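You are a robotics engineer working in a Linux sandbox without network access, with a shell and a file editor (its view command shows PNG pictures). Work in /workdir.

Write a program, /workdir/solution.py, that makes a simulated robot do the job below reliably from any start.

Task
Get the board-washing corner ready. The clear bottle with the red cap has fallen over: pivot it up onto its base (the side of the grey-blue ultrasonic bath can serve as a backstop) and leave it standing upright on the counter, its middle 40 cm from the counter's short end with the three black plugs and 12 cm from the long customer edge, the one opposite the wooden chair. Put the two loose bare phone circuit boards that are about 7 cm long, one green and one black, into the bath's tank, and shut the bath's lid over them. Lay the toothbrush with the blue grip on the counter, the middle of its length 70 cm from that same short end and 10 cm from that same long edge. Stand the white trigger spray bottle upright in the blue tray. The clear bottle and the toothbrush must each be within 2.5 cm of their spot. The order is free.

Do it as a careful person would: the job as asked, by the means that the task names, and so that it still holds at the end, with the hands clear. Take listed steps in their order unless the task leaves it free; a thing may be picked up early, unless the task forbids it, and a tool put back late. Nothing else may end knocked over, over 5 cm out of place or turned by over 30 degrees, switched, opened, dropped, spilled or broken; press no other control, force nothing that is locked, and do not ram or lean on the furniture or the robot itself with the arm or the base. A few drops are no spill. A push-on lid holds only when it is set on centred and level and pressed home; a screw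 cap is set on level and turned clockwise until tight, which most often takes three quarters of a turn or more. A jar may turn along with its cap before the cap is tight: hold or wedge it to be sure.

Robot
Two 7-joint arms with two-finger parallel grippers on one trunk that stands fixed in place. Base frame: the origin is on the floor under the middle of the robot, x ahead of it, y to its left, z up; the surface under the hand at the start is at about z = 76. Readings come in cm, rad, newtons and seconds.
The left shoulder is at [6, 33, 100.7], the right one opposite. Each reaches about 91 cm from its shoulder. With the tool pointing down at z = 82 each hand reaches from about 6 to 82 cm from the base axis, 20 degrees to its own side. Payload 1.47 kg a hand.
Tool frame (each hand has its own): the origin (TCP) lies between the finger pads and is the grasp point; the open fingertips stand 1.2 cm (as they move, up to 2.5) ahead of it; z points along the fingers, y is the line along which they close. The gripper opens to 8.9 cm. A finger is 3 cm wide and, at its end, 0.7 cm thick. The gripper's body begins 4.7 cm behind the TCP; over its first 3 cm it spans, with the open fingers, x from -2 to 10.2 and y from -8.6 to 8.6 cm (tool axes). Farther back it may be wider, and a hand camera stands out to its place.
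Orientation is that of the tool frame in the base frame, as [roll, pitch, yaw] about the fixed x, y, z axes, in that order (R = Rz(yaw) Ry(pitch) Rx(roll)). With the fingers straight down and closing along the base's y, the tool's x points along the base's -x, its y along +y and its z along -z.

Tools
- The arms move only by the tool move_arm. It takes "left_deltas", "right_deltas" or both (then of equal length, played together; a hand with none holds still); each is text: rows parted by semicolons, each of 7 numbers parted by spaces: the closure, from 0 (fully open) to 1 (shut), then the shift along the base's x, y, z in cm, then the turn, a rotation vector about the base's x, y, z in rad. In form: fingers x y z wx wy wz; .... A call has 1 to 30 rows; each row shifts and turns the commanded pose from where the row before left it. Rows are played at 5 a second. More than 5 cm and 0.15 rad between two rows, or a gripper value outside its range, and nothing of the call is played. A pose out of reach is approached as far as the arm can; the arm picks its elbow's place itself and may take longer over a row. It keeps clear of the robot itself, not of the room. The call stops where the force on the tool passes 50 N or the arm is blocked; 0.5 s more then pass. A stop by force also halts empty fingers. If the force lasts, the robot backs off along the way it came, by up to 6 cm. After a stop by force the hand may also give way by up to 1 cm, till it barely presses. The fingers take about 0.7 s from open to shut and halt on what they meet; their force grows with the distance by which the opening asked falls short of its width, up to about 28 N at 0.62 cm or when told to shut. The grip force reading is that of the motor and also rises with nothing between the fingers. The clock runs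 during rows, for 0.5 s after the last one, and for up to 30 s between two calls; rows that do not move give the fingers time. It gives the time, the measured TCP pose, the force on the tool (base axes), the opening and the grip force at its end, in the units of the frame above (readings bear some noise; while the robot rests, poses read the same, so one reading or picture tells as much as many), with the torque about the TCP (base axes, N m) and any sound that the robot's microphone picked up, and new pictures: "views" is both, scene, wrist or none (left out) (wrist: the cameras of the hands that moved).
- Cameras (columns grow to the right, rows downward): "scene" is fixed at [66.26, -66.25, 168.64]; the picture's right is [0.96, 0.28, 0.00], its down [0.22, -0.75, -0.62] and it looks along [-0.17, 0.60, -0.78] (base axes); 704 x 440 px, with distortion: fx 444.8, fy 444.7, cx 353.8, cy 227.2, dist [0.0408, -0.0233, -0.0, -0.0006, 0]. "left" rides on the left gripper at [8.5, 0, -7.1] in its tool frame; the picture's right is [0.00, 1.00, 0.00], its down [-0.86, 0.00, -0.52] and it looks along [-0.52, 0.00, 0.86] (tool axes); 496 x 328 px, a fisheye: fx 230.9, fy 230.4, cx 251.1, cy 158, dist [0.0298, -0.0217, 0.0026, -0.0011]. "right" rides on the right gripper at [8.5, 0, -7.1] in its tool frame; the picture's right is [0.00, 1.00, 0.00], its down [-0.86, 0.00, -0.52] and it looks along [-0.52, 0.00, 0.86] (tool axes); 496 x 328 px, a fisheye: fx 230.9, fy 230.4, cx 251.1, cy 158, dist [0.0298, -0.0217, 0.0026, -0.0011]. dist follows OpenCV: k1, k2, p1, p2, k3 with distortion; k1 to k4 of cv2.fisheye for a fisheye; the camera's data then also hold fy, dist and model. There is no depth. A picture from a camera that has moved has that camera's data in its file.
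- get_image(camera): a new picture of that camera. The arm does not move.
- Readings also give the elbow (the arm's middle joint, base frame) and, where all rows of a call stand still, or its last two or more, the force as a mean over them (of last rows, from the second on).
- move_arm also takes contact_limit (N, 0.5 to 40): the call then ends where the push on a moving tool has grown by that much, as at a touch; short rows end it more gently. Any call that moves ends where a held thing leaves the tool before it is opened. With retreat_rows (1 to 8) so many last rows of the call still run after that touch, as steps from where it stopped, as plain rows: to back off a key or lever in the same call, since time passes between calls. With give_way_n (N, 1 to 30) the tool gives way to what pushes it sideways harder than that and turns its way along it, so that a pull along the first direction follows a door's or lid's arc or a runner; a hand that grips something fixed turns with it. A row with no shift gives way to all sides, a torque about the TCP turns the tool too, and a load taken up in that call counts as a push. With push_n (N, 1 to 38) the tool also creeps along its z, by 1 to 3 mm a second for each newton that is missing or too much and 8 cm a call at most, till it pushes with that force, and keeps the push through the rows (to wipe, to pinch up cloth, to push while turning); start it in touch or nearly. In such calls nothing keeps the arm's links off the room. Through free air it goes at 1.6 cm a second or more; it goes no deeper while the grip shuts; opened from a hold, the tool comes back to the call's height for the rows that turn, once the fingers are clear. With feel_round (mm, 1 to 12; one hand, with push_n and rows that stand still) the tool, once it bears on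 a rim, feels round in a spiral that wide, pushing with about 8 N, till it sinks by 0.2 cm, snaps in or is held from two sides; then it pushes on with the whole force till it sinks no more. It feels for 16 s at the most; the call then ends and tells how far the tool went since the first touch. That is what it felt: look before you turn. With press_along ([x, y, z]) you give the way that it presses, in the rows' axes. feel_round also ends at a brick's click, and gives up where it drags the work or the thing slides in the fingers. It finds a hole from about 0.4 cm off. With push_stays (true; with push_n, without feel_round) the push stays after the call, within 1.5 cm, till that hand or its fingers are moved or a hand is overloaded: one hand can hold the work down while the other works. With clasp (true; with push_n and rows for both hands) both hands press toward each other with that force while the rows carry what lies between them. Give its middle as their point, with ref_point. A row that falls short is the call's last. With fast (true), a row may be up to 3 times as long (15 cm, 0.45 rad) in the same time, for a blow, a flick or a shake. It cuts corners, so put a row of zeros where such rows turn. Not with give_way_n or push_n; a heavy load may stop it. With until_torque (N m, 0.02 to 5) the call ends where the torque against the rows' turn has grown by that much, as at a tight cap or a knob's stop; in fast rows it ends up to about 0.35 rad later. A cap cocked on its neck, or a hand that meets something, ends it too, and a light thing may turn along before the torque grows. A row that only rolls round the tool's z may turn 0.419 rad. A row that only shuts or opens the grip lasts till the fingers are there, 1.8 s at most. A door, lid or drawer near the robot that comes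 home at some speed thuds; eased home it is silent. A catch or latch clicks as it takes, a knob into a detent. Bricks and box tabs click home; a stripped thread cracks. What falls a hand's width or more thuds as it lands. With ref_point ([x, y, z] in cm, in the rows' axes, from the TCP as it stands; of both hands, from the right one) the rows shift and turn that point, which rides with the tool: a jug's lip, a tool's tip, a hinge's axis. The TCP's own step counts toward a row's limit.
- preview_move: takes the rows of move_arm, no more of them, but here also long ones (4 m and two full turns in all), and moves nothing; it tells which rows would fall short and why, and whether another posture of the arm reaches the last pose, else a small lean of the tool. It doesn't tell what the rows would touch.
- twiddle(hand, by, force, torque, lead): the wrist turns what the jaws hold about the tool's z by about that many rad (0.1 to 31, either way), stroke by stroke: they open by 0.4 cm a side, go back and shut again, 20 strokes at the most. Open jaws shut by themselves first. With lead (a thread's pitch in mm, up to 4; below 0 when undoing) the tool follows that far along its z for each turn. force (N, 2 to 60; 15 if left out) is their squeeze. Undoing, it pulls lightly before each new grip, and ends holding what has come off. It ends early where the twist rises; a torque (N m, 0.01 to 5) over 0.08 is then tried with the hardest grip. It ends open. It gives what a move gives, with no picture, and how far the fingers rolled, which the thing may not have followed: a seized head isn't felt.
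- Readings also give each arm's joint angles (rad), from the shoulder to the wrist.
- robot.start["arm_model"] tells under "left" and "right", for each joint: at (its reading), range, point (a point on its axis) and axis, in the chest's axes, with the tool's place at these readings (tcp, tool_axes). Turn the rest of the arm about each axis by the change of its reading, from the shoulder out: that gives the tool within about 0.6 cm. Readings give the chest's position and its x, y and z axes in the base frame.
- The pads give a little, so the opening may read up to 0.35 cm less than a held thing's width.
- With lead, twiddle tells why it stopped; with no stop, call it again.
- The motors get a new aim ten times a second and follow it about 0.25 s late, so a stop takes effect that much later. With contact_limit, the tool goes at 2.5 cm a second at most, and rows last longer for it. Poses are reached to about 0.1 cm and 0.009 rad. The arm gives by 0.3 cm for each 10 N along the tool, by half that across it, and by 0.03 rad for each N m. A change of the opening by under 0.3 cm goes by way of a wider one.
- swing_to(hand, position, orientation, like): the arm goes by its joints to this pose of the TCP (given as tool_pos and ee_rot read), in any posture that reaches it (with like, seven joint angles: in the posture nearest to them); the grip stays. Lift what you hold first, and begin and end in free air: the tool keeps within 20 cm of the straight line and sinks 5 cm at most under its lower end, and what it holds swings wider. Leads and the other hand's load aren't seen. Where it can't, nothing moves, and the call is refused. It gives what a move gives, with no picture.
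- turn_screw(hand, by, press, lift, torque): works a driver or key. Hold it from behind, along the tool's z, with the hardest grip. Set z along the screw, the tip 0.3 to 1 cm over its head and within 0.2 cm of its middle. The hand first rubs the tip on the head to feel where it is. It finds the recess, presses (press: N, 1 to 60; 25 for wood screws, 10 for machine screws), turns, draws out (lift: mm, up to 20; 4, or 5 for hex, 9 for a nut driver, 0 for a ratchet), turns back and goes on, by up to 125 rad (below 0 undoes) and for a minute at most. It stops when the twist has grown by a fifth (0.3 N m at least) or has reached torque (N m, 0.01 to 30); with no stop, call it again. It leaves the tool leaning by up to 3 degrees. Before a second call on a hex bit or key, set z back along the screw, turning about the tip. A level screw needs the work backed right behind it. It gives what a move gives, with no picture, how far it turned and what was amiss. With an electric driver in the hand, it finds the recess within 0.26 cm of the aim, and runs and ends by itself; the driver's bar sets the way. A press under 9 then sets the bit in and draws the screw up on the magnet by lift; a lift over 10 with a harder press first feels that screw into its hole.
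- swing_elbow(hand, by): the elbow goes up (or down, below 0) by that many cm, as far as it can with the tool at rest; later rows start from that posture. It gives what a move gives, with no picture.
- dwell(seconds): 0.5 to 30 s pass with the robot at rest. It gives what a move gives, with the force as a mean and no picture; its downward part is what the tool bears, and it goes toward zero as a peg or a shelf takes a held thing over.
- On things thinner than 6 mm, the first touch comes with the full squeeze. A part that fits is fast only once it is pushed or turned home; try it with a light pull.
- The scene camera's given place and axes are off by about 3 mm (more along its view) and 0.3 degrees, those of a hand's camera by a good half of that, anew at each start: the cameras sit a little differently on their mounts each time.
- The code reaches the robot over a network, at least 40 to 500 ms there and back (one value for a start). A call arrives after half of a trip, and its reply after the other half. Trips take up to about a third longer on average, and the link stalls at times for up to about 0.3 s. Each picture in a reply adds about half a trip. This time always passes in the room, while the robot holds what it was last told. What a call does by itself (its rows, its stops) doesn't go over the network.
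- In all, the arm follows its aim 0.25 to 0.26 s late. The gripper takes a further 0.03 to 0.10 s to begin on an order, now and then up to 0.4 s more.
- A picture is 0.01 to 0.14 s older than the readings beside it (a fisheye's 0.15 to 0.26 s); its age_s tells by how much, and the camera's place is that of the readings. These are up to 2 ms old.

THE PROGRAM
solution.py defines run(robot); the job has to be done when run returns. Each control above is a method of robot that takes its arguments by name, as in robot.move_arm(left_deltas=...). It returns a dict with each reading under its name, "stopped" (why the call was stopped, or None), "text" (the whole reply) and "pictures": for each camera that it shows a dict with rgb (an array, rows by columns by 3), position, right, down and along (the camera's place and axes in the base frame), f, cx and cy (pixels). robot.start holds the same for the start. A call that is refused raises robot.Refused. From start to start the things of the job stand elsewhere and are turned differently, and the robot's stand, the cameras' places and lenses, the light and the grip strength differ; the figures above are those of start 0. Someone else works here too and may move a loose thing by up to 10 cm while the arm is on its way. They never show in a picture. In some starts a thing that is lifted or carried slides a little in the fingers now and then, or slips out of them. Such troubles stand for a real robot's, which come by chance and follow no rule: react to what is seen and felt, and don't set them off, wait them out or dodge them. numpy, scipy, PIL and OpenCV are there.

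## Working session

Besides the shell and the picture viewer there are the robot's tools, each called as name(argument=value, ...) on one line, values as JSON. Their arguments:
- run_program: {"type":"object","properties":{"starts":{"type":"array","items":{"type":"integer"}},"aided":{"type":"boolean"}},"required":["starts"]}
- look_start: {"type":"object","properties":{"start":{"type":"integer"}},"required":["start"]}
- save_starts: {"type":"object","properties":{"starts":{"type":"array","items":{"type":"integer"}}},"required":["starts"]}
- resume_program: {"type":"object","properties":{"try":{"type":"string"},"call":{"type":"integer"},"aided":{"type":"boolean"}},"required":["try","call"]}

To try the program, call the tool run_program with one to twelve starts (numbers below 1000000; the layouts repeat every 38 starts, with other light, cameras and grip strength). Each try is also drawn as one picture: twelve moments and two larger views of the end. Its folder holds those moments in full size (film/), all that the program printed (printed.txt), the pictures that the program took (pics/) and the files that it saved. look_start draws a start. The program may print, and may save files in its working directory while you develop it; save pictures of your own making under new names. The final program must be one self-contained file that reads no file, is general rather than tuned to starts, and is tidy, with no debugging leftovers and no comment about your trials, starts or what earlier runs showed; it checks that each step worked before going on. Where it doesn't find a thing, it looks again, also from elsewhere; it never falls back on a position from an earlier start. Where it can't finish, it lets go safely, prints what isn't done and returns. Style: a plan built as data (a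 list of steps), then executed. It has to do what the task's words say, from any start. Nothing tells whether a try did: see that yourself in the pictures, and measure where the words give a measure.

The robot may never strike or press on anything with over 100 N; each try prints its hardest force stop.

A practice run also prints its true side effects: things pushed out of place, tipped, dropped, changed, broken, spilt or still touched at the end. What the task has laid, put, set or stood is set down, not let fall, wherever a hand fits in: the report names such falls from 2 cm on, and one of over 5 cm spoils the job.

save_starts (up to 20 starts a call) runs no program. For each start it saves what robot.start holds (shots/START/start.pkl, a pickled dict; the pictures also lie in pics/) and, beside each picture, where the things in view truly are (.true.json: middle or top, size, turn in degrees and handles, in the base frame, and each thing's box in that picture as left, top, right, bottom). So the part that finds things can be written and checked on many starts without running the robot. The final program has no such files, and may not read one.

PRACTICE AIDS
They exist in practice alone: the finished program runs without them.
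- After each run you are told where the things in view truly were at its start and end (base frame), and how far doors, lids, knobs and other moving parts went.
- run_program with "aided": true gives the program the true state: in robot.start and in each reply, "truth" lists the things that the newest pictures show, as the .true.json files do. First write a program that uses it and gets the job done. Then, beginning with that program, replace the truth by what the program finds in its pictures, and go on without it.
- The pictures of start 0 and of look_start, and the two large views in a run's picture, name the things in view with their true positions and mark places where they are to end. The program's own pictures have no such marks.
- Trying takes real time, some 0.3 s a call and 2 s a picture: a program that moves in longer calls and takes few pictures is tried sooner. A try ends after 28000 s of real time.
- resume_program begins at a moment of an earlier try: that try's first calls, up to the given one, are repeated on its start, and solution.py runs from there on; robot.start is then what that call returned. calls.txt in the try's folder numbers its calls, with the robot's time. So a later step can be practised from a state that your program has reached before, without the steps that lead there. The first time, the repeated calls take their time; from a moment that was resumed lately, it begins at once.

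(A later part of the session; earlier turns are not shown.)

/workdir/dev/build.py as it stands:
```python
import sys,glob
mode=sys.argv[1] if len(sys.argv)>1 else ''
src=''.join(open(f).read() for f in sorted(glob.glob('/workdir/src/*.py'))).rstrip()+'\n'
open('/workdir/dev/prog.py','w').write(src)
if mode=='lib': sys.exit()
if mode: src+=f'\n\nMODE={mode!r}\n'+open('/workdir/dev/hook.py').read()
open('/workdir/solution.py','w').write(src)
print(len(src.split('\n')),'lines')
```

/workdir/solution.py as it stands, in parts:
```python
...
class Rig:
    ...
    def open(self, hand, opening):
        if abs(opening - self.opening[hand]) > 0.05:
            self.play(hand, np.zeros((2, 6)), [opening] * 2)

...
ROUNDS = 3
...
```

run_program(starts=[304,305,306,307,308,309,310,311,312,313,314,315])

```text
start 304: the program ran to its end; ended at 579 s after 214 calls; force stops 0; side effects: none; picture: runs/041_start304/film.png
truly, at the start (base frame, cm): bath fluid bottle middle [52.3, 18.2, 79.4], turned 92.0 degrees; customer side top [47.5, -28.0, 76.0], turned 90.0 degrees; corroded green phone board middle [44.3, 39.2, 76.1], turned -21.0 degrees; ultrasonic tank top [68.5, 20.0, 81.3], turned 90.0 degrees; corroded black phone board middle [57.5, 20.0, 76.1], turned -14.0 degrees; bath lid middle [62.2, 20.0, 91.7], turned to 100.0 degrees (shut 0.0, open 100.0); board brush middle [72.5, -15.0, 76.8], turned 82.0 degrees; alcohol spray middle [43.5, -43.8, 89.5], turned 55.0 degrees; blue parts tray top [57.0, -12.0, 76.3], turned 90.0 degrees; alcohol spray trigger middle [41.4, -46.8, 98.5], turned to -0.0 degrees (shut 0.0, open 20.0); lid middle [43.1, 18.2, 78.9], turned 92.0 degrees; blue parts tray middle [57.0, -12.0, 76.8], turned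 90.0 degrees; black phone battery middle [66.0, -12.5, 76.3], turned 86.0 degrees; white phone battery middle [67.5, -20.0, 76.3], turned 98.0 degrees
truly, at the end (base frame, cm): bath fluid bottle middle [47.3, 11.7, 85.9], turned -11.0 degrees; customer side top [47.5, -28.0, 76.0], turned 90.0 degrees; bath lid middle [69.0, 20.0, 86.3], turned to -0.0 degrees (shut 0.0, open 100.0); board brush middle [45.4, -18.2, 76.5], turned 76.0 degrees; alcohol spray middle [57.1, -12.9, 89.9], turned 85.0 degrees; blue parts tray top [57.0, -12.0, 76.3], turned 90.0 degrees
truly, parts that move: bath lid turns from 0 (shut) to 100 (open) degrees: 100 at the start, -0 to 100 on the way, -0 at the end; alcohol spray trigger turns from 0 (shut) to 20 (open) degrees: -0 at the start, -0 to -0 on the way, -0 at the end; bath start key slides from 0 (shut) to 2 (open) mm: -0 at the start, -0 to -0 on the way, -0 at the end; warmer key slides from 0 (shut) to 2 (open) mm: -0 at the start, -0 to -0 on the way, -0 at the end; tweezer leg turns from 0 (shut) to 3 (open) degrees: -0 at the start, -0 to -0 on the way, -0 at the end
put the black board into the tank if it lies free: the black board is not in sight yet
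put the black board into the tank: the right arm stopped in row 2 (right hand): the held thing left the tool; the commanded pose is now the measured one
lay the toothbrush on its spot: the right arm stopped in row 15 (right hand): the held thing left the tool; the commanded pose is now the measured one
All steps are done.

start 305: the program ran to its end; ended at 207 s after 132 calls; force stops 0; side effects: none; picture: runs/041_start305/film.png
truly, at the start (base frame, cm): bath fluid bottle middle [57.8, 14.9, 79.2], turned 90.0 degrees; customer side top [52.5, -33.0, 76.0], turned 90.0 degrees; corroded green phone board middle [44.3, 25.6, 76.1], turned 96.0 degrees; ultrasonic tank top [73.5, 15.0, 81.3], turned 90.0 degrees; corroded black phone board middle [53.5, 34.1, 76.1], turned 156.0 degrees; bath lid middle [67.2, 15.0, 91.7], turned to 100.0 degrees (shut 0.0, open 100.0); board brush middle [77.5, -20.0, 76.8], turned 82.0 degrees; alcohol spray middle [53.8, -67.0, 89.5], turned -140.0 degrees; blue parts tray top [62.0, -17.0, 76.3], turned 90.0 degrees; lid middle [48.6, 14.9, 79.1], turned 90.0 degrees; ultrasonic bath middle [73.5, 12.3, 80.9], turned 90.0 degrees; ultrasonic bath plug middle [72.0, 40.9, 87.5], turned 0.0 degrees; bath start key middle [76.1, 4.3, 83.1], slid to -0.0 (shut 0.0, open 0.2)
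truly, at the end (base frame, cm): bath fluid bottle middle [57.8, 14.9, 79.2], turned 90.0 degrees; customer side top [52.5, -33.0, 76.0], turned 90.0 degrees; corroded green phone board middle [44.3, 25.6, 76.1], turned 96.0 degrees; ultrasonic tank top [73.5, 15.0, 81.3], turned 90.0 degrees; corroded black phone board middle [53.5, 34.1, 76.1], turned 156.0 degrees; bath lid middle [67.2, 15.0, 91.7], turned to 100.0 degrees (shut 0.0, open 100.0); board brush middle [77.5, -20.0, 76.8], turned 82.0 degrees; alcohol spray middle [53.8, -67.0, 89.5], turned -140.0 degrees; blue parts tray top [62.0, -17.0, 76.3], turned 90.0 degrees; lid middle [48.6, 14.9, 79.1], turned 90.0 degrees; alcohol spray trigger middle [56.6, -64.7, 98.5], turned to -0.0 degrees (shut 0.0, open 20.0); ultrasonic bath plug middle [72.0, 40.9, 87.5], turned 0.0 degrees; ultrasonic bath middle [73.5, 12.3, 80.9], turned 90.0 degrees; ultrasonic bath cord middle [72.4, 33.7, 78.0]
truly, parts that move: bath lid turns from 0 (shut) to 100 (open) degrees: 100 at the start, 100 to 100 on the way, 100 at the end; bath start key slides from 0 (shut) to 2 (open) mm: -0 at the start, -0 to -0 on the way, -0 at the end; alcohol spray trigger turns from 0 (shut) to 20 (open) degrees: -0 at the start, -0 to -0 on the way, -0 at the end
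of its pose
pivot the bottle up onto its base: the left arm fell short of its pose
pivot the bottle up onto its base: the left arm fell short of its pose
pivot the bottle up onto its base: the left arm fell short of its pose
pivot the bottle up onto its base: the left arm fell short of its pose
pivot the bottle up onto its base: the left arm fell short of its pose
put the green board into the tank: the left arm fell short of its pose
put the green board into the tank: the left arm fell short of its pose
put the green board into the tank: the left arm fell short of its pose
put the green board into the tank: the left arm fell short of its pose
put the green board into the tank: the left arm fell short of its pose
put the green board into the tank: the left arm fell short of its pose
put the black board into the tank: the left arm fell short of its pose
put the black board into the tank: the left arm fell short of its pose
put the black board into the tank: the left arm fell short of its pose
put the black board into the tank: the left arm fell short of its pose
put the black board into the tank: the left arm fell short of its pose
put the black board into the tank: the left arm fell short of its pose
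stand the bottle on its spot: the bottle is not standing
shut the lid: a board is still outside the tank
lay the toothbrush on its spot: the left arm fell short of its pose
lay the toothbrush on its spot: the left arm fell short of its pose
lay the toothbrush on its spot: the left arm fell short of its pose
lay the toothbrush on its spot: the left arm fell short of its pose
lay the toothbrush on its spot: the left arm fell short of its pose
lay the toothbrush on its spot: the left arm fell short of its pose
stand the spray bottle in the tray: the left arm fell short of its pose
stand the spray bottle in the tray: the left arm fell short of its pose
stand the spray bottle in the tray: the left arm fell short of its pose
stand the spray bottle in the tray: the left arm fell short of its pose
stand the spray bottle in the tray: the left arm fell short of its pose
stand the spray bottle in the tray: the left arm fell short of its pose
inspect the work: the left arm fell short of its pose
draw the arms back: the left arm fell short of its pose
Not done: pivot the bottle up onto its base; put the green board into the tank; put the black board into the tank; stand the bottle on its spot; shut the lid; lay the toothbrush on its spot; stand the spray bottle in the tray

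start 306: the program ran to its end; ended at 457 s after 176 calls; force stops 0; side effects: none; picture: runs/041_start306/film.png
truly, at the start (base frame, cm): bath fluid bottle middle [52.8, 14.9, 79.2], turned 90.0 degrees; customer side top [47.5, -33.0, 76.0], turned 90.0 degrees; corroded green phone board middle [44.9, 31.6, 76.1], turned -76.0 degrees; ultrasonic tank top [68.5, 15.0, 81.3], turned 90.0 degrees; corroded black phone board middle [52.7, 26.3, 76.1], turned -141.0 degrees; bath lid middle [62.2, 15.0, 91.7], turned to 100.0 degrees (shut 0.0, open 100.0); board brush middle [72.5, -20.0, 76.8], turned 82.0 degrees; alcohol spray middle [46.6, -42.6, 89.5], turned -132.0 degrees; blue parts tray top [56.1, -13.3, 76.3], turned 108.0 degrees; alcohol spray trigger middle [49.0, -39.9, 98.5], turned to -0.0 degrees (shut 0.0, open 20.0); lid middle [43.6, 14.9, 79.1], turned 90.0 degrees; blue parts tray middle [56.1, -13.3, 76.8], turned 108.0 degrees; black phone battery middle [66.0, -17.5, 76.3], turned 86.0 degrees; blue phone battery middle [66.5, -7.5, 76.3], turned 104.0 degrees; ultrasonic bath middle [68.5, 12.2, 80.9], turned 90.0 degrees
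truly, at the end (base frame, cm): bath fluid bottle middle [47.4, 6.8, 85.9], turned 4.0 degrees; customer side top [47.5, -33.0, 76.0], turned 90.0 degrees; bath lid middle [68.9, 15.0, 86.3], turned to -0.0 degrees (shut 0.0, open 100.0); board brush middle [45.6, -22.7, 76.8], turned 82.0 degrees; alcohol spray middle [56.4, -13.2, 89.9], turned -67.0 degrees; blue parts tray top [56.1, -13.3, 76.3], turned 108.0 degrees
truly, parts that move: bath lid turns from 0 (shut) to 100 (open) degrees: 100 at the start, -0 to 100 on the way, -0 at the end; alcohol spray trigger turns from 0 (shut) to 20 (open) degrees: -0 at the start, -0 to -0 on the way, -0 at the end; bath start key slides from 0 (shut) to 2 (open) mm: -0 at the start, -0 to -0 on the way, -0 at the end; warmer key slides from 0 (shut) to 2 (open) mm: -0 at the start, -0 to -0 on the way, -0 at the end; tweezer leg turns from 0 (shut) to 3 (open) degrees: -0 at the start, -0 to -0 on the way, -0 at the end
lay the toothbrush on its spot: the right arm stopped in row 13 (right hand): the held thing left the tool; the commanded pose is now the measured one
All steps are done.

start 307: the program ran to its end; ended at 421 s after 182 calls; force stops 0; side effects: none; picture: runs/041_start307/film.png
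truly, at the start (base frame, cm): bath fluid bottle middle [42.7, 23.0, 79.2], turned 90.0 degrees; customer side top [37.5, -23.0, 76.0], turned 90.0 degrees; corroded green phone board middle [41.0, 46.7, 76.1], turned -50.0 degrees; ultrasonic tank top [58.6, 25.0, 81.3], turned 90.0 degrees; corroded black phone board middle [34.6, 25.8, 76.1], turned 138.0 degrees; bath lid middle [52.3, 25.1, 91.7], turned to 99.8 degrees (shut 0.0, open 100.0); board brush middle [62.5, -10.0, 76.8], turned 82.0 degrees; alcohol spray middle [40.2, -50.8, 89.5], turned -136.0 degrees; blue parts tray top [47.0, -7.0, 76.3], turned 90.0 degrees; lid middle [33.6, 23.0, 79.1], turned 90.0 degrees; blue parts tray middle [47.0, -7.0, 76.8], turned 90.0 degrees; alcohol spray trigger middle [42.8, -48.3, 98.5], turned to -0.0 degrees (shut 0.0, open 20.0); black phone battery middle [56.0, -7.5, 76.3], turned 86.0 degrees; white phone battery middle [57.5, -15.0, 76.3], turned 98.0 degrees; blue phone battery middle [56.5, 2.5, 76.3], turned 104.0 degrees; solder reel middle [61.8, -22.5, 77.5], turned 90.0 degrees
truly, at the end (base frame, cm): bath fluid bottle middle [37.0, 17.1, 85.9], turned -25.0 degrees; customer side top [37.5, -23.0, 76.0], turned 90.0 degrees; bath lid middle [59.1, 25.0, 86.3], turned to -0.0 degrees (shut 0.0, open 100.0); board brush middle [34.8, -13.0, 76.8], turned 127.0 degrees; alcohol spray middle [47.2, -7.3, 89.9], turned 92.0 degrees; blue parts tray top [47.0, -7.0, 76.3], turned 90.0 degrees; ultrasonic bath plug middle [57.0, 50.9, 87.5], turned 0.0 degrees
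truly, parts that move: bath lid turns from 0 (shut) to 100 (open) degrees: 99.8 at the start, -0 to 99.8 on the way, -0 at the end; alcohol spray trigger turns from 0 (shut) to 20 (open) degrees: -0 at the start, -0 to -0 on the way, -0 at the end; bath start key slides from 0 (shut) to 2 (open) mm: -0 at the start, -0 to -0 on the way, -0 at the end; warmer key slides from 0 (shut) to 2 (open) mm: -0 at the start, -0 to -0 on the way, -0 at the end; tweezer leg turns from 0 (shut) to 3 (open) degrees: -0 at the start, -0 to -0 on the way, -0 at the end
put the black board into the tank if it lies free: no free way to handle the black board was found
All steps are done.

start 308: the program ran to its end; ended at 557 s after 227 calls; force stops 0; side effects: none; picture: runs/041_start308/film.png
truly, at the start (base frame, cm): bath fluid bottle middle [57.8, 19.9, 79.2], turned 90.0 degrees; customer side top [52.5, -28.0, 76.0], turned 90.0 degrees; corroded green phone board middle [46.1, 39.2, 76.1], turned -139.0 degrees; ultrasonic tank top [73.5, 20.0, 81.3], turned 90.0 degrees; corroded black phone board middle [55.1, 35.7, 76.1], turned -157.0 degrees; bath lid middle [67.2, 20.0, 91.7], turned to 100.0 degrees (shut 0.0, open 100.0); board brush middle [77.5, -15.0, 76.8], turned 82.0 degrees; alcohol spray middle [45.4, -41.3, 89.5], turned 115.0 degrees; blue parts tray top [60.6, -11.5, 76.3], turned -82.0 degrees; lid middle [48.6, 19.9, 79.1], turned 90.0 degrees; alcohol spray trigger middle [47.0, -44.6, 98.5], turned to -0.0 degrees (shut 0.0, open 20.0); ultrasonic bath plug middle [72.0, 45.9, 87.5], turned 0.0 degrees; blue parts tray middle [60.6, -11.5, 76.8], turned -82.0 degrees; ultrasonic bath middle [73.5, 17.2, 80.9], turned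 90.0 degrees
truly, at the end (base frame, cm): bath fluid bottle middle [52.6, 11.7, 85.9], turned -156.0 degrees; customer side top [52.5, -28.0, 76.0], turned 90.0 degrees; corroded black phone board middle [55.5, 36.3, 76.1], turned -159.0 degrees; bath lid middle [74.0, 20.0, 86.3], turned to -0.0 degrees (shut 0.0, open 100.0); board brush middle [50.0, -18.3, 76.8], turned 82.0 degrees; alcohol spray middle [60.4, -11.9, 89.9], turned 95.0 degrees; blue parts tray top [60.6, -11.5, 76.3], turned -82.0 degrees
truly, parts that move: bath lid turns from 0 (shut) to 100 (open) degrees: 100 at the start, -0 to 100 on the way, -0 at the end; alcohol spray trigger turns from 0 (shut) to 20 (open) degrees: -0 at the start, -0 to -0 on the way, -0 at the end; bath start key slides from 0 (shut) to 2 (open) mm: -0 at the start, -0 to -0 on the way, -0 at the end; warmer key slides from 0 (shut) to 2 (open) mm: -0 at the start, -0 to -0 on the way, -0 at the end; tweezer leg turns from 0 (shut) to 3 (open) degrees: -0 at the start, -0 to -0 on the way, -0 at the end
put the green board into the tank if it lies free: the left arm stopped in row 8 (left hand): the held thing left the tool; the commanded pose is now the measured one
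put the green board into the tank if it lies free: no free way to handle the green board was found
put the black board into the tank if it lies free: the black board has fallen into the tank
stand the spray bottle in the tray: the sprayer has slid down in the fingers or met something
All steps are done.

start 309: the program ran to its end; ended at 460 s after 185 calls; force stops 0; side effects: none; picture: runs/041_start309/film.png
truly, at the start (base frame, cm): bath fluid bottle middle [52.7, 19.7, 79.2], turned 90.0 degrees; customer side top [47.5, -28.0, 76.0], turned 90.0 degrees; corroded green phone board middle [45.3, 21.6, 76.1], turned -21.0 degrees; ultrasonic tank top [68.5, 20.0, 81.3], turned 90.0 degrees; corroded black phone board middle [52.2, 28.7, 76.1], turned -176.0 degrees; bath lid middle [62.2, 20.0, 91.7], turned to 100.0 degrees (shut 0.0, open 100.0); board brush middle [72.5, -15.0, 76.8], turned 82.0 degrees; alcohol spray middle [39.2, -50.0, 89.5], turned 4.0 degrees; blue parts tray top [55.7, -8.6, 76.3], turned -73.0 degrees; lid middle [43.6, 19.7, 79.1], turned 90.0 degrees; blue parts tray middle [55.7, -8.6, 76.8], turned -73.0 degrees; alcohol spray trigger middle [35.5, -50.3, 98.5], turned to -0.0 degrees (shut 0.0, open 20.0); black phone battery middle [66.0, -12.5, 76.3], turned 86.0 degrees; blue phone battery middle [66.5, -2.5, 76.3], turned 104.0 degrees; white phone battery middle [67.5, -20.0, 76.3], turned 98.0 degrees
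truly, at the end (base frame, cm): bath fluid bottle middle [47.4, 11.9, 85.9], turned -155.0 degrees; customer side top [47.5, -28.0, 76.0], turned 90.0 degrees; bath lid middle [69.0, 20.0, 86.3], turned to -0.0 degrees (shut 0.0, open 100.0); board brush middle [45.4, -18.0, 76.8], turned 82.0 degrees; alcohol spray middle [55.9, -8.5, 89.9], turned 105.0 degrees; blue parts tray top [55.7, -8.6, 76.3], turned -73.0 degrees
truly, parts that move: bath lid turns from 0 (shut) to 100 (open) degrees: 100 at the start, -0 to 100 on the way, -0 at the end; alcohol spray trigger turns from 0 (shut) to 20 (open) degrees: -0 at the start, -0 to -0 on the way, -0 at the end; bath start key slides from 0 (shut) to 2 (open) mm: -0 at the start, -0 to -0 on the way, -0 at the end; warmer key slides from 0 (shut) to 2 (open) mm: -0 at the start, -0 to -0 on the way, -0 at the end; tweezer leg turns from 0 (shut) to 3 (open) degrees: -0 at the start, -0 to -0 on the way, -0 at the end
put the green board into the tank if it lies free: the green board is not in sight yet
All steps are done.

start 310: the program ran to its end; ended at 670 s after 259 calls; force stops 0; side effects: none; picture: runs/041_start310/film.png
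truly, at the start (base frame, cm): bath fluid bottle middle [52.8, 14.9, 79.2], turned 90.0 degrees; customer side top [47.5, -33.0, 76.0], turned 90.0 degrees; corroded green phone board middle [56.8, 21.0, 76.1], turned 161.0 degrees; ultrasonic tank top [68.5, 15.0, 81.3], turned 90.0 degrees; corroded black phone board middle [54.4, 31.8, 76.1], turned 1.0 degrees; bath lid middle [62.2, 15.0, 91.7], turned to 100.0 degrees (shut 0.0, open 100.0); board brush middle [72.5, -20.0, 76.8], turned 82.0 degrees; alcohol spray middle [47.7, -72.3, 89.5], turned -165.0 degrees; blue parts tray top [57.0, -17.0, 76.3], turned 90.0 degrees; lid middle [43.6, 14.9, 79.1], turned 90.0 degrees; blue parts tray middle [57.0, -17.0, 76.8], turned 90.0 degrees
truly, at the end (base frame, cm): bath fluid bottle middle [47.4, 7.0, 85.9], turned 3.0 degrees; customer side top [47.5, -33.0, 76.0], turned 90.0 degrees; bath lid middle [69.0, 15.0, 86.3], turned to -0.0 degrees (shut 0.0, open 100.0); board brush middle [45.2, -22.9, 76.8], turned 82.0 degrees; alcohol spray middle [57.5, -17.1, 89.9], turned 87.0 degrees; blue parts tray top [57.0, -17.0, 76.3], turned 90.0 degrees
truly, parts that move: bath lid turns from 0 (shut) to 100 (open) degrees: 100 at the start, -0 to 100 on the way, -0 at the end; alcohol spray trigger turns from 0 (shut) to 20 (open) degrees: -0 at the start, -0 to -0 on the way, -0 at the end; bath start key slides from 0 (shut) to 2 (open) mm: -0 at the start, -0 to -0 on the way, -0 at the end; warmer key slides from 0 (shut) to 2 (open) mm: -0 at the start, -0 to -0 on the way, -0 at the end; tweezer leg turns from 0 (shut) to 3 (open) degrees: -0 at the start, -0 to -0 on the way, -0 at the end; fan key slides from 0 (shut) to 2 (open) mm: -0 at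 the start, -0 to -0 on the way, -0 at the end
put the green board into the tank if it lies free: no free way to handle the green board was found
put the green board into the tank: the left arm stopped in row 10 (left hand): the held thing left the tool; the commanded pose is now the measured one
put the green board into the tank: the left arm stopped in row 6 (left hand): the held thing left the tool; the commanded pose is now the measured one
put the green board into the tank: the green board has fallen into the tank
stand the spray bottle in the tray: the sprayer has slid down in the fingers or met something
All steps are done.

start 311: the program ran to its end; ended at 529 s after 209 calls; force stops 0; side effects: none; picture: runs/041_start311/film.png
truly, at the start (base frame, cm): bath fluid bottle middle [56.2, 10.1, 79.2], turned 97.0 degrees; customer side top [52.5, -33.0, 76.0], turned 90.0 degrees; corroded green phone board middle [57.9, 18.1, 76.1], turned 113.0 degrees; corroded black phone board middle [44.6, 17.6, 76.1], turned 118.0 degrees; bath lid middle [67.2, 15.0, 91.7], turned to 100.0 degrees (shut 0.0, open 100.0); board brush middle [77.5, -20.0, 76.8], turned 82.0 degrees; alcohol spray middle [51.7, -68.1, 89.5], turned 135.0 degrees; blue parts tray top [62.0, -17.0, 76.3], turned 90.0 degrees; lid middle [47.1, 9.0, 79.1], turned 97.0 degrees; blue parts tray middle [62.0, -17.0, 76.8], turned 90.0 degrees
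truly, at the end (base frame, cm): bath fluid bottle middle [52.3, 6.8, 85.9], turned 152.0 degrees; customer side top [52.5, -33.0, 76.0], turned 90.0 degrees; bath lid middle [74.0, 15.0, 86.3], turned to -0.0 degrees (shut 0.0, open 100.0); board brush middle [50.5, -23.4, 76.8], turned 82.0 degrees; alcohol spray middle [61.7, -17.4, 89.9], turned 91.0 degrees; blue parts tray top [62.0, -17.0, 76.3], turned 90.0 degrees
truly, parts that move: bath lid turns from 0 (shut) to 100 (open) degrees: 100 at the start, -0 to 100 on the way, -0 at the end; alcohol spray trigger turns from 0 (shut) to 20 (open) degrees: -0 at the start, -0 to -0 on the way, -0 at the end; bath start key slides from 0 (shut) to 2 (open) mm: -0 at the start, -0 to -0 on the way, -0 at the end; warmer key slides from 0 (shut) to 2 (open) mm: -0 at the start, -0 to -0 on the way, -0 at the end; tweezer leg turns from 0 (shut) to 3 (open) degrees: -0 at the start, -0 to -0 on the way, -0 at the end; fan key slides from 0 (shut) to 2 (open) mm: -0 at the start, -0 to -0 on the way, -0 at the end
put the green board into the tank if it lies free: no free way to handle the green board was found
put the green board into the tank: the green board slipped from the fingers
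put the green board into the tank: the green board has fallen into the tank
All steps are done.

start 312: the program ran to its end; ended at 443 s after 171 calls; force stops 0; side effects: none; picture: runs/041_start312/film.png
truly, at the start (base frame, cm): bath fluid bottle middle [47.8, 19.9, 79.2], turned 90.0 degrees; customer side top [42.5, -28.0, 76.0], turned 90.0 degrees; corroded green phone board middle [33.6, 25.4, 76.1], turned -111.0 degrees; ultrasonic tank top [63.5, 20.0, 81.3], turned 90.0 degrees; corroded black phone board middle [43.7, 28.3, 76.1], turned -156.0 degrees; bath lid middle [57.2, 20.0, 91.7], turned to 100.0 degrees (shut 0.0, open 100.0); board brush middle [67.5, -15.0, 76.8], turned 82.0 degrees; alcohol spray middle [46.1, -39.9, 89.5], turned -173.0 degrees; blue parts tray top [51.7, -20.9, 76.3], turned -81.0 degrees; alcohol spray trigger middle [49.8, -39.4, 98.5], turned to -0.0 degrees (shut 0.0, open 20.0); lid middle [38.6, 19.9, 79.1], turned 90.0 degrees; blue parts tray middle [51.7, -20.9, 76.8], turned -81.0 degrees; black phone battery middle [61.0, -12.5, 76.3], turned 86.0 degrees; blue phone battery middle [61.5, -2.5, 76.3], turned 104.0 degrees; white phone battery middle [62.5, -20.0, 76.3], turned 98.0 degrees; bath start key middle [66.1, 9.3, 83.1], slid to -0.0 (shut 0.0, open 0.2)
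truly, at the end (base frame, cm): bath fluid bottle middle [42.4, 12.0, 85.9], turned 29.0 degrees; customer side top [42.5, -28.0, 76.0], turned 90.0 degrees; bath lid middle [64.0, 20.0, 86.3], turned to -0.0 degrees (shut 0.0, open 100.0); board brush middle [40.2, -18.2, 76.8], turned 81.0 degrees; alcohol spray middle [50.9, -21.3, 89.9], turned 101.0 degrees; blue parts tray top [51.7, -20.9, 76.3], turned -81.0 degrees
truly, parts that move: bath lid turns from 0 (shut) to 100 (open) degrees: 100 at the start, -0 to 100 on the way, -0 at the end; alcohol spray trigger turns from 0 (shut) to 20 (open) degrees: -0 at the start, -0 to -0 on the way, -0 at the end; bath start key slides from 0 (shut) to 2 (open) mm: -0 at the start, -0 to -0 on the way, -0 at the end; warmer key slides from 0 (shut) to 2 (open) mm: -0 at the start, -0 to -0 on the way, -0 at the end; tweezer leg turns from 0 (shut) to 3 (open) degrees: -0 at the start, -0 to -0 on the way, -0 at the end
All steps are done.

start 313: the program ran to its end; ended at 501 s after 209 calls; force stops 0; side effects: none; picture: runs/041_start313/film.png
truly, at the start (base frame, cm): bath fluid bottle middle [52.3, 22.4, 79.2], turned 93.0 degrees; customer side top [47.5, -23.0, 76.0], turned 90.0 degrees; corroded green phone board middle [55.5, 28.6, 76.1], turned 113.0 degrees; ultrasonic tank top [68.5, 25.0, 81.3], turned 90.0 degrees; corroded black phone board middle [40.4, 44.2, 76.1], turned -63.0 degrees; bath lid middle [62.2, 25.0, 91.7], turned to 100.0 degrees (shut 0.0, open 100.0); board brush middle [72.5, -10.0, 76.8], turned 82.0 degrees; alcohol spray middle [41.7, -48.4, 89.5], turned -66.0 degrees; blue parts tray top [53.9, 1.1, 76.3], turned 91.0 degrees; lid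 middle [43.2, 21.9, 79.1], turned 93.0 degrees; alcohol spray trigger middle [40.2, -45.0, 98.5], turned to -0.0 degrees (shut 0.0, open 20.0); ultrasonic bath middle [68.5, 22.2, 80.9], turned 90.0 degrees; bath start key middle [71.1, 14.3, 83.1], slid to -0.0 (shut 0.0, open 0.2); blue parts tray middle [53.9, 1.1, 76.8], turned 91.0 degrees; ultrasonic bath plug middle [67.0, 50.9, 87.5], turned 0.0 degrees
truly, at the end (base frame, cm): bath fluid bottle middle [47.0, 16.9, 85.9], turned -180.0 degrees; customer side top [47.5, -23.0, 76.0], turned 90.0 degrees; ultrasonic tank top [68.5, 25.0, 81.3], turned 90.0 degrees; bath lid middle [69.0, 25.0, 86.3], turned to -0.0 degrees (shut 0.0, open 100.0); board brush middle [45.1, -13.0, 76.8], turned 82.0 degrees; alcohol spray middle [53.9, 1.8, 89.9], turned -87.0 degrees; blue parts tray top [53.9, 1.1, 76.3], turned 91.0 degrees
truly, parts that move: bath lid turns from 0 (shut) to 100 (open) degrees: 100 at the start, -0 to 100 on the way, -0 at the end; alcohol spray trigger turns from 0 (shut) to 20 (open) degrees: -0 at the start, -0 to -0 on the way, -0 at the end; bath start key slides from 0 (shut) to 2 (open) mm: -0 at the start, -0 to -0 on the way, -0 at the end; warmer key slides from 0 (shut) to 2 (open) mm: -0 at the start, -0 to -0 on the way, -0 at the end; tweezer leg turns from 0 (shut) to 3 (open) degrees: -0 at the start, -0 to -0 on the way, -0 at the end
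put the green board into the tank if it lies free: no free way to handle the green board was found
put the black board into the tank if it lies free: the fingers did not get hold of the black board
All steps are done.

start 314: the program ran to its end; ended at 596 s after 257 calls; force stops 0; side effects: none; picture: runs/041_start314/film.png
truly, at the start (base frame, cm): bath fluid bottle middle [62.8, 24.9, 79.2], turned 90.0 degrees; customer side top [57.5, -23.0, 76.0], turned 90.0 degrees; corroded green phone board middle [67.6, 32.6, 76.1], turned 83.0 degrees; ultrasonic tank top [78.5, 25.0, 81.3], turned 90.0 degrees; corroded black phone board middle [61.7, 48.1, 76.1], turned 7.0 degrees; bath lid middle [72.2, 25.0, 91.7], turned to 100.0 degrees (shut 0.0, open 100.0); board brush middle [82.5, -10.0, 76.8], turned 82.0 degrees; alcohol spray middle [50.5, -61.0, 89.5], turned -122.0 degrees; blue parts tray top [66.7, -5.2, 76.3], turned -78.0 degrees; lid middle [53.6, 24.9, 79.1], turned 90.0 degrees
truly, at the end (base frame, cm): bath fluid bottle middle [57.2, 17.0, 85.9], turned -156.0 degrees; customer side top [57.5, -23.0, 76.0], turned 90.0 degrees; ultrasonic tank top [78.6, 24.9, 81.3], turned 90.0 degrees; bath lid middle [79.0, 24.9, 86.3], turned to -0.0 degrees (shut 0.0, open 100.0); board brush middle [55.4, -12.9, 76.8], turned 85.0 degrees; alcohol spray middle [66.5, -4.7, 89.9], turned -78.0 degrees; blue parts tray top [66.7, -5.2, 76.3], turned -78.0 degrees
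truly, parts that move: bath lid turns from 0 (shut) to 100 (open) degrees: 100 at the start, -0 to 100 on the way, -0 at the end; alcohol spray trigger turns from 0 (shut) to 20 (open) degrees: -0 at the start, -0 to -0 on the way, -0 at the end; bath start key slides from 0 (shut) to 2 (open) mm: -0 at the start, -0 to -0 on the way, -0 at the end; warmer key slides from 0 (shut) to 2 (open) mm: -0 at the start, -0 to -0 on the way, -0 at the end; tweezer leg turns from 0 (shut) to 3 (open) degrees: -0 at the start, -0 to -0 on the way, -0 at the end
put the green board into the tank if it lies free: no free way to handle the green board was found
put the green board into the tank: the fingers did not get hold of the green board
put the green board into the tank: the green board met something before it was down
lay the toothbrush on its spot: the fingers did not get hold of the brush
lay the toothbrush on its spot: the fingers did not get hold of the brush
All steps are done.

start 315: the program ran to its end; ended at 441 s after 180 calls; force stops 0; side effects: none; picture: runs/041_start315/film.png
truly, at the start (base frame, cm): bath fluid bottle middle [47.8, 29.9, 79.2], turned 90.0 degrees; customer side top [42.5, -18.0, 76.0], turned 90.0 degrees; corroded green phone board middle [51.8, 36.8, 76.1], turned 164.0 degrees; ultrasonic tank top [63.5, 30.0, 81.3], turned 90.0 degrees; corroded black phone board middle [33.5, 39.5, 76.1], turned -136.0 degrees; bath lid middle [57.2, 30.0, 91.7], turned to 100.0 degrees (shut 0.0, open 100.0); board brush middle [67.5, -5.0, 76.8], turned 82.0 degrees; alcohol spray middle [52.2, -52.8, 89.5], turned -129.0 degrees; blue parts tray top [50.2, -3.7, 76.3], turned 79.0 degrees; lid middle [38.6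, 29.9, 79.1], turned 90.0 degrees; ultrasonic bath middle [63.5, 27.3, 80.9], turned 90.0 degrees; blue parts tray middle [50.2, -3.7, 76.8], turned 79.0 degrees; bath start key middle [66.1, 19.3, 83.1], slid to -0.0 (shut 0.0, open 0.2); ultrasonic bath plug middle [62.0, 55.9, 87.5], turned 0.0 degrees
truly, at the end (base frame, cm): bath fluid bottle middle [41.5, 21.8, 85.9], turned -156.0 degrees; customer side top [42.5, -18.0, 76.0], turned 90.0 degrees; ultrasonic tank top [63.5, 30.0, 81.3], turned 90.0 degrees; bath lid middle [64.0, 30.0, 86.3], turned to -0.0 degrees (shut 0.0, open 100.0); board brush middle [40.3, -8.0, 76.8], turned 82.0 degrees; alcohol spray middle [50.5, -4.4, 89.9], turned 73.0 degrees
truly, parts that move: bath lid turns from 0 (shut) to 100 (open) degrees: 100 at the start, -0 to 100 on the way, -0 at the end; bath start key slides from 0 (shut) to 2 (open) mm: -0 at the start, -0 to -0 on the way, -0 at the end; alcohol spray trigger turns from 0 (shut) to 20 (open) degrees: -0 at the start, -0 to -0 on the way, -0 at the end; warmer key slides from 0 (shut) to 2 (open) mm: -0 at the start, -0 to -0 on the way, -0 at the end; tweezer leg turns from 0 (shut) to 3 (open) degrees: -0 at the start, -0 to -0 on the way, -0 at the end; fan key slides from 0 (shut) to 2 (open) mm: -0 at the start, -0 to -0 on the way, -0 at the end
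put the green board into the tank if it lies free: no free way to handle the green board was found
All steps are done.
```

```bash
cd /workdir && ls runs/041_start305 runs/041_start305/pics | head -30; head -20 runs/041_start305/printed.txt; cut -c1-260 runs/041_start305/calls.txt | head -30; echo; cat runs/041_start308/printed.txt; ls runs/041_start308/pics | tr '\n' ' '
```

```text
runs/041_start305:
calls.txt
film
film.png
pics
printed.txt
solution.py

runs/041_start305/pics:
000_left.json
000_left.png
000_right.json
000_right.png
000_scene.json
000_scene.png
find the counter and the bath: the left arm fell short of its pose
put the green board into the tank if it lies free: the left arm fell short of its pose
put the green board into the tank if it lies free: the left arm fell short of its pose
put the green board into the tank if it lies free: the left arm fell short of its pose
put the green board into the tank if it lies free: the left arm fell short of its pose
put the green board into the tank if it lies free: the left arm fell short of its pose
put the green board into the tank if it lies free: the left arm fell short of its pose
put the black board into the tank if it lies free: the left arm fell short of its pose
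put the black board into the tank if it lies free: the left arm fell short of its pose
put the black board into the tank if it lies free: the left arm fell short of its pose
put the black board into the tank if it lies free: the left arm fell short of its pose
put the black board into the tank if it lies free: the left arm fell short of its pose
put the black board into the tank if it lies free: the left arm fell short of its pose
pivot the bottle up onto its base: the left arm fell short of its pose
pivot the bottle up onto its base: the left arm fell short of its pose
pivot the bottle up onto its base: the left arm fell short of its pose
pivot the bottle up onto its base: the left arm fell short of its pose
pivot the bottle up onto its base: the left arm fell short of its pose
pivot the bottle up onto its base: the left arm fell short of its pose
put the green board into the tank: the left arm fell short of its pose
1 25.3 s swing_to
2 29.2 s move_arm
3 31.6 s move_arm
4 33.0 s move_arm
5 34.5 s move_arm
6 35.9 s move_arm
7 37.3 s move_arm
8 38.7 s move_arm
9 40.2 s move_arm
10 41.8 s move_arm
11 43.3 s move_arm
12 44.9 s move_arm
13 46.4 s move_arm
14 48.0 s move_arm
15 49.5 s move_arm
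16 50.9 s move_arm
17 52.3 s move_arm
18 53.6 s move_arm
19 55.0 s move_arm
20 56.3 s move_arm
21 57.7 s move_arm
22 59.1 s move_arm
23 60.7 s move_arm
24 62.2 s move_arm
25 63.8 s move_arm
26 65.4 s move_arm
27 67.0 s move_arm
28 68.7 s move_arm
29 70.4 s move_arm
30 72.1 s move_arm

put the green board into the tank if it lies free: the left arm stopped in row 8 (left hand): the held thing left the tool; the commanded pose is now the measured one
put the green board into the tank if it lies free: no free way to handle the green board was found
put the black board into the tank if it lies free: the black board has fallen into the tank
stand the spray bottle in the tray: the sprayer has slid down in the fingers or met something
All steps are done.
000_left.json 000_left.png 000_right.json 000_right.png 000_scene.json 000_scene.png 007_left.json 007_left.png 007_scene.json 007_scene.png 011_right.json 011_right.png 011_scene.json 011_scene.png 013_right.json 013_right.png 013_scene.json 013_scene.png 018_left.json 018_left.png 018_scene.json 018_scene.png 034_left.json 034_left.png 034_scene.json 034_scene.png 038_left.json 038_left.png 038_scene.json 038_scene.png 042_left.json 042_left.png 042_scene.json 042_scene.png 044_left.json 044_left.png 044_scene.json 044_scene.png 046_left.json 046_left.png 046_scene.json 046_scene.png 048_left.json 048_left.png 048_scene.json 048_scene.png 051_left.json 051_left.png 051_scene.json 051_scene.png 053_left.json 053_left.png 053_scene.json 053_scene.png 057_right.json 057_right.png 057_scene.json 057_scene.png 059_right.json 059_right.png 059_scene.json 059_scene.png 061_right.json 061_right.png 061_scene.json 061_scene.png 063_right.json 063_right.png 063_scene.json 063_scene.png 067_left.json 067_left.png 067_scene.json 067_scene.png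 072_left.json 072_left.png 072_scene.json 072_scene.png 104_left.json 104_left.png 104_scene.json 104_scene.png 107_left.json 107_left.png 107_scene.json 107_scene.png 110_left.json 110_left.png 110_scene.json 110_scene.png 120_left.json 120_left.png 120_scene.json 120_scene.png 125_left.json 125_left.png 125_scene.json 125_scene.png 130_left.json 130_left.png 130_scene.json 130_scene.png 140_left.json 140_left.png 140_scene.json 140_scene.png 145_left.json 145_left.png 145_scene.json 145_scene.png 148_left.json 148_left.png 148_scene.json 148_scene.png 157_left.json 157_left.png 157_scene.json 157_scene.png 162_left.json 162_left.png 162_scene.json 162_scene.png 165_left.json 165_left.png 165_scene.json 165_scene.png 172_left.json 172_left.png 172_scene.json 172_scene.png 178_right.json 178_right.png 178_scene.json 178_scene.png 186_right.json 186_right.png 186_scene.json 186_scene.png 191_right.json 191_right.png 191_scene.json 191_scene.png 194_right.json 194_right.png 194_scene.json 194_scene.png 196_right.json 196_right.png 196_scene.json 196_scene.png 199_right.json 199_right.png 199_scene.json 199_scene.png 214_right.json 214_right.png 214_scene.json 214_scene.png 216_right.json 216_right.png 216_scene.json 216_scene.png 219_right.json 219_right.png 219_scene.json 219_scene.png 235_right.json 235_right.png 235_scene.json 235_scene.png 241_right.json 241_right.png 241_scene.json 241_scene.png 244_right.json 244_right.png 244_scene.json 244_scene.png 
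```

View /workdir/runs/041_start305/film.png

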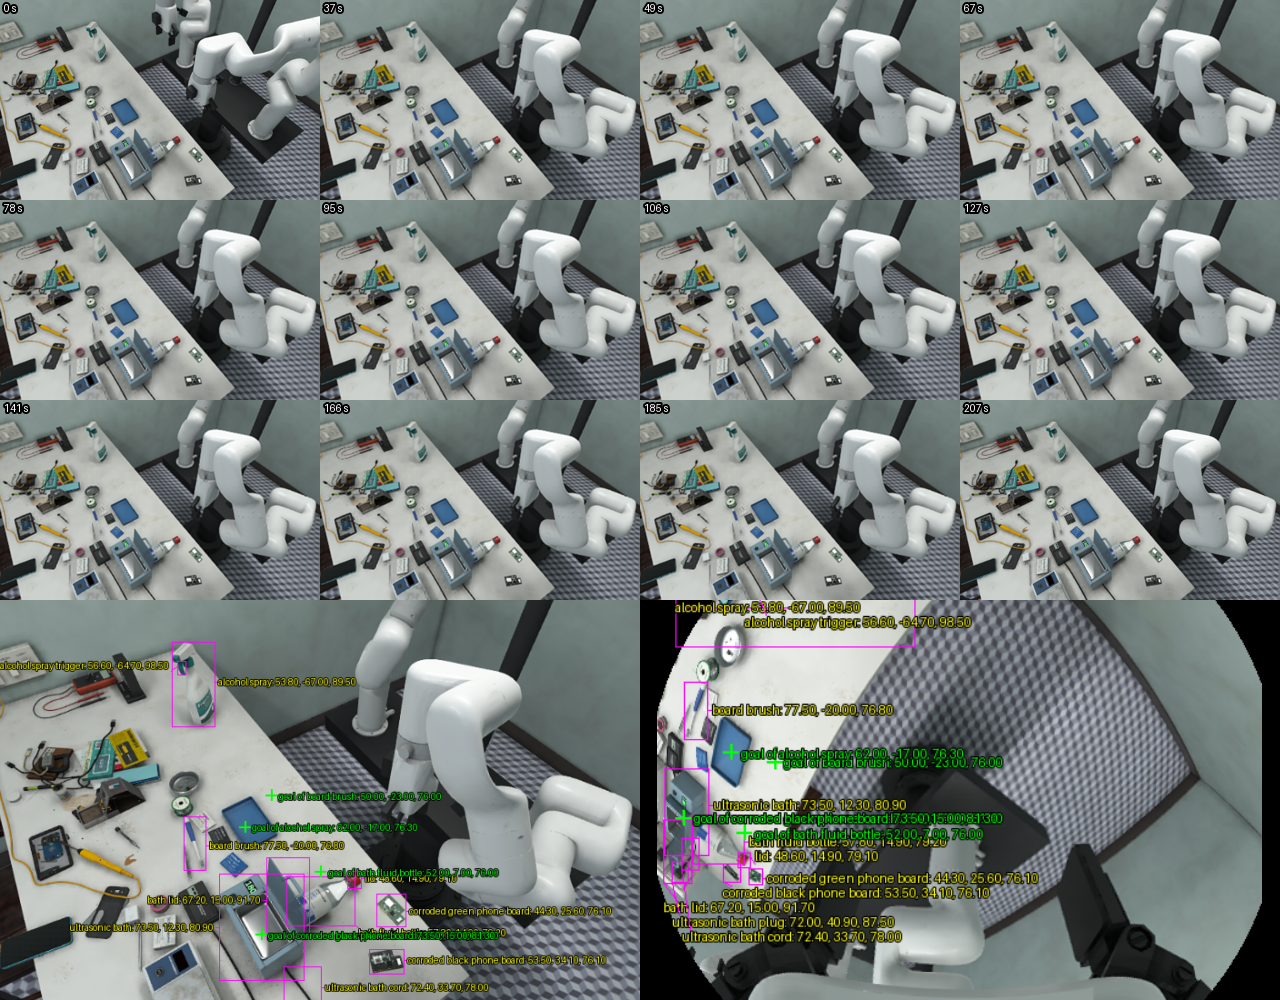

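```bash
cd /workdir && cat dev/mont.py | head -30; python3 - <<'E'
from PIL import Image, ImageDraw
ns=['034','038','042','044','046','048','051','053','067']
import glob
W=Image.new('RGB',(496*3,328*3))
for i,n in enumerate(ns):
    f=glob.glob(f'runs/041_start308/pics/{n}_[lr]*.png')[0]
    im=Image.open(f).convert('RGB'); ImageDraw.Draw(im).text((3,3),n,fill='yellow'); W.paste(im,(496*(i%3),328*(i//3)))
W.save('v/a.png')
E
python3 dev/build.py dev; cat >> solution.py <<'E'
TRIES=1; ROUNDS=0
E
```

```text
import cv2,sys,numpy as np
def mont(files,out,cols=3,scale=1.0,labels=None):
    ims=[]
    for i,f in enumerate(files):
        im=cv2.imread(f) if isinstance(f,str) else f.copy()
        if scale!=1: im=cv2.resize(im,None,fx=scale,fy=scale,interpolation=cv2.INTER_CUBIC if scale>1 else cv2.INTER_AREA)
        cv2.putText(im,str(labels[i] if labels else i),(5,20),0,0.6,(0,255,255),2)
        ims.append(im)
    h=max(i.shape[0] for i in ims);w=max(i.shape[1] for i in ims)
    rows=(len(ims)+cols-1)//cols
    M=np.zeros((rows*h,cols*w,3),np.uint8)
    for i,im in enumerate(ims):
        M[i//cols*h:i//cols*h+im.shape[0],i%cols*w:i%cols*w+im.shape[1]]=im
    cv2.imwrite(out,M)
if __name__=='__main__':
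    cam=sys.argv[1]; ss=sys.argv[3:]
    mont([f'shots/{s}/pics/000_{cam}.png' for s in ss],sys.argv[2],3,1.0,ss)
2021 lines
```

View /workdir/v/a.png

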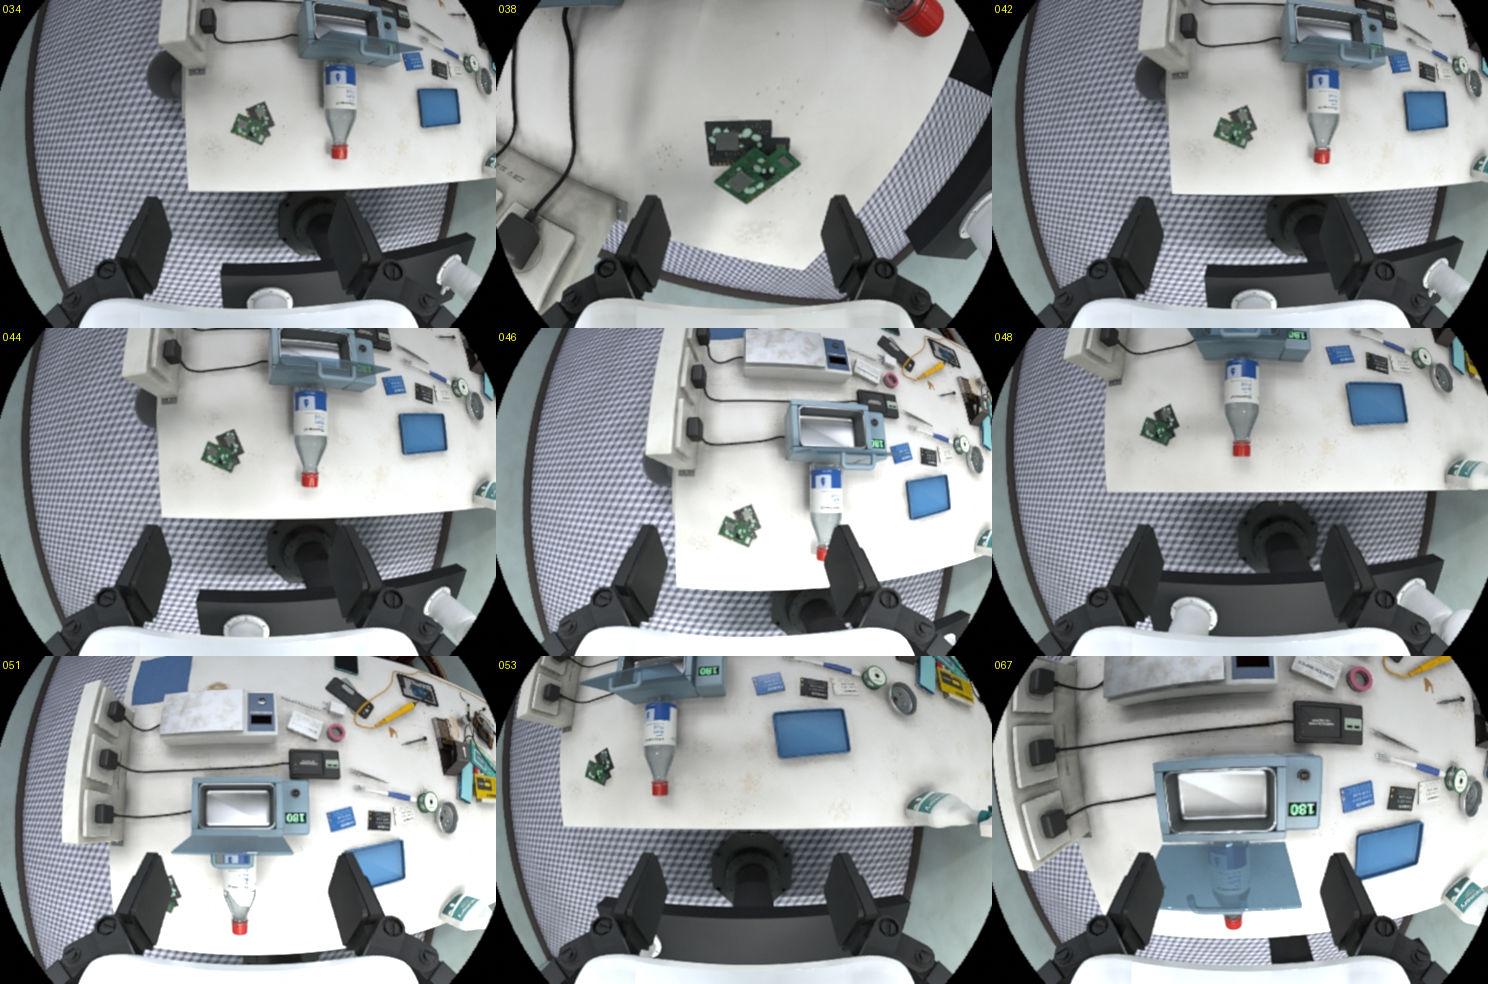

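run_program(starts=[305], aided=true)

```text
start 305: the program ran to its end; ended at 29 s after 3 calls; force stops 0; side effects: none; picture: runs/042_start305/film.png
truly, at the start (base frame, cm): bath fluid bottle middle [57.8, 14.9, 79.2], turned 90.0 degrees; customer side top [52.5, -33.0, 76.0], turned 90.0 degrees; corroded green phone board middle [44.3, 25.6, 76.1], turned 96.0 degrees; ultrasonic tank top [73.5, 15.0, 81.3], turned 90.0 degrees; corroded black phone board middle [53.5, 34.1, 76.1], turned 156.0 degrees; bath lid middle [67.2, 15.0, 91.7], turned to 100.0 degrees (shut 0.0, open 100.0); board brush middle [77.5, -20.0, 76.8], turned 82.0 degrees; alcohol spray middle [53.8, -67.0, 89.5], turned -140.0 degrees; blue parts tray top [62.0, -17.0, 76.3], turned 90.0 degrees; lid middle [48.6, 14.9, 79.1], turned 90.0 degrees; ultrasonic bath middle [73.5, 12.3, 80.9], turned 90.0 degrees; ultrasonic bath plug middle [72.0, 40.9, 87.5], turned 0.0 degrees; bath start key middle [76.1, 4.3, 83.1], slid to -0.0 (shut 0.0, open 0.2)
truly, at the end (base frame, cm): bath fluid bottle middle [57.8, 14.9, 79.2], turned 90.0 degrees; customer side top [52.5, -33.0, 76.0], turned 90.0 degrees; corroded green phone board middle [44.3, 25.6, 76.1], turned 96.0 degrees; ultrasonic tank top [73.5, 15.0, 81.3], turned 90.0 degrees; corroded black phone board middle [53.5, 34.1, 76.1], turned 156.0 degrees; bath lid middle [67.2, 15.0, 91.7], turned to 100.0 degrees (shut 0.0, open 100.0); board brush middle [77.5, -20.0, 76.8], turned 82.0 degrees; alcohol spray middle [53.8, -67.0, 89.5], turned -140.0 degrees; blue parts tray top [62.0, -17.0, 76.3], turned 90.0 degrees; lid middle [48.6, 14.9, 79.1], turned 90.0 degrees; alcohol spray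 trigger middle [56.6, -64.7, 98.5], turned to -0.0 degrees (shut 0.0, open 20.0); ultrasonic bath plug middle [72.0, 40.9, 87.5], turned 0.0 degrees; ultrasonic bath middle [73.5, 12.3, 80.9], turned 90.0 degrees; ultrasonic bath cord middle [72.4, 33.7, 78.0]
truly, parts that move: bath lid turns from 0 (shut) to 100 (open) degrees: 100 at the start, 100 to 100 on the way, 100 at the end; bath start key slides from 0 (shut) to 2 (open) mm: -0 at the start, -0 to -0 on the way, -0 at the end; alcohol spray trigger turns from 0 (shut) to 20 (open) degrees: -0 at the start, -0 to -0 on the way, -0 at the end
Not done: pivot the bottle up onto its base; put the green board into the tank; put the black board into the tank; stand the bottle on its spot; shut the lid; lay the toothbrush on its spot; stand the spray bottle in the tray
```

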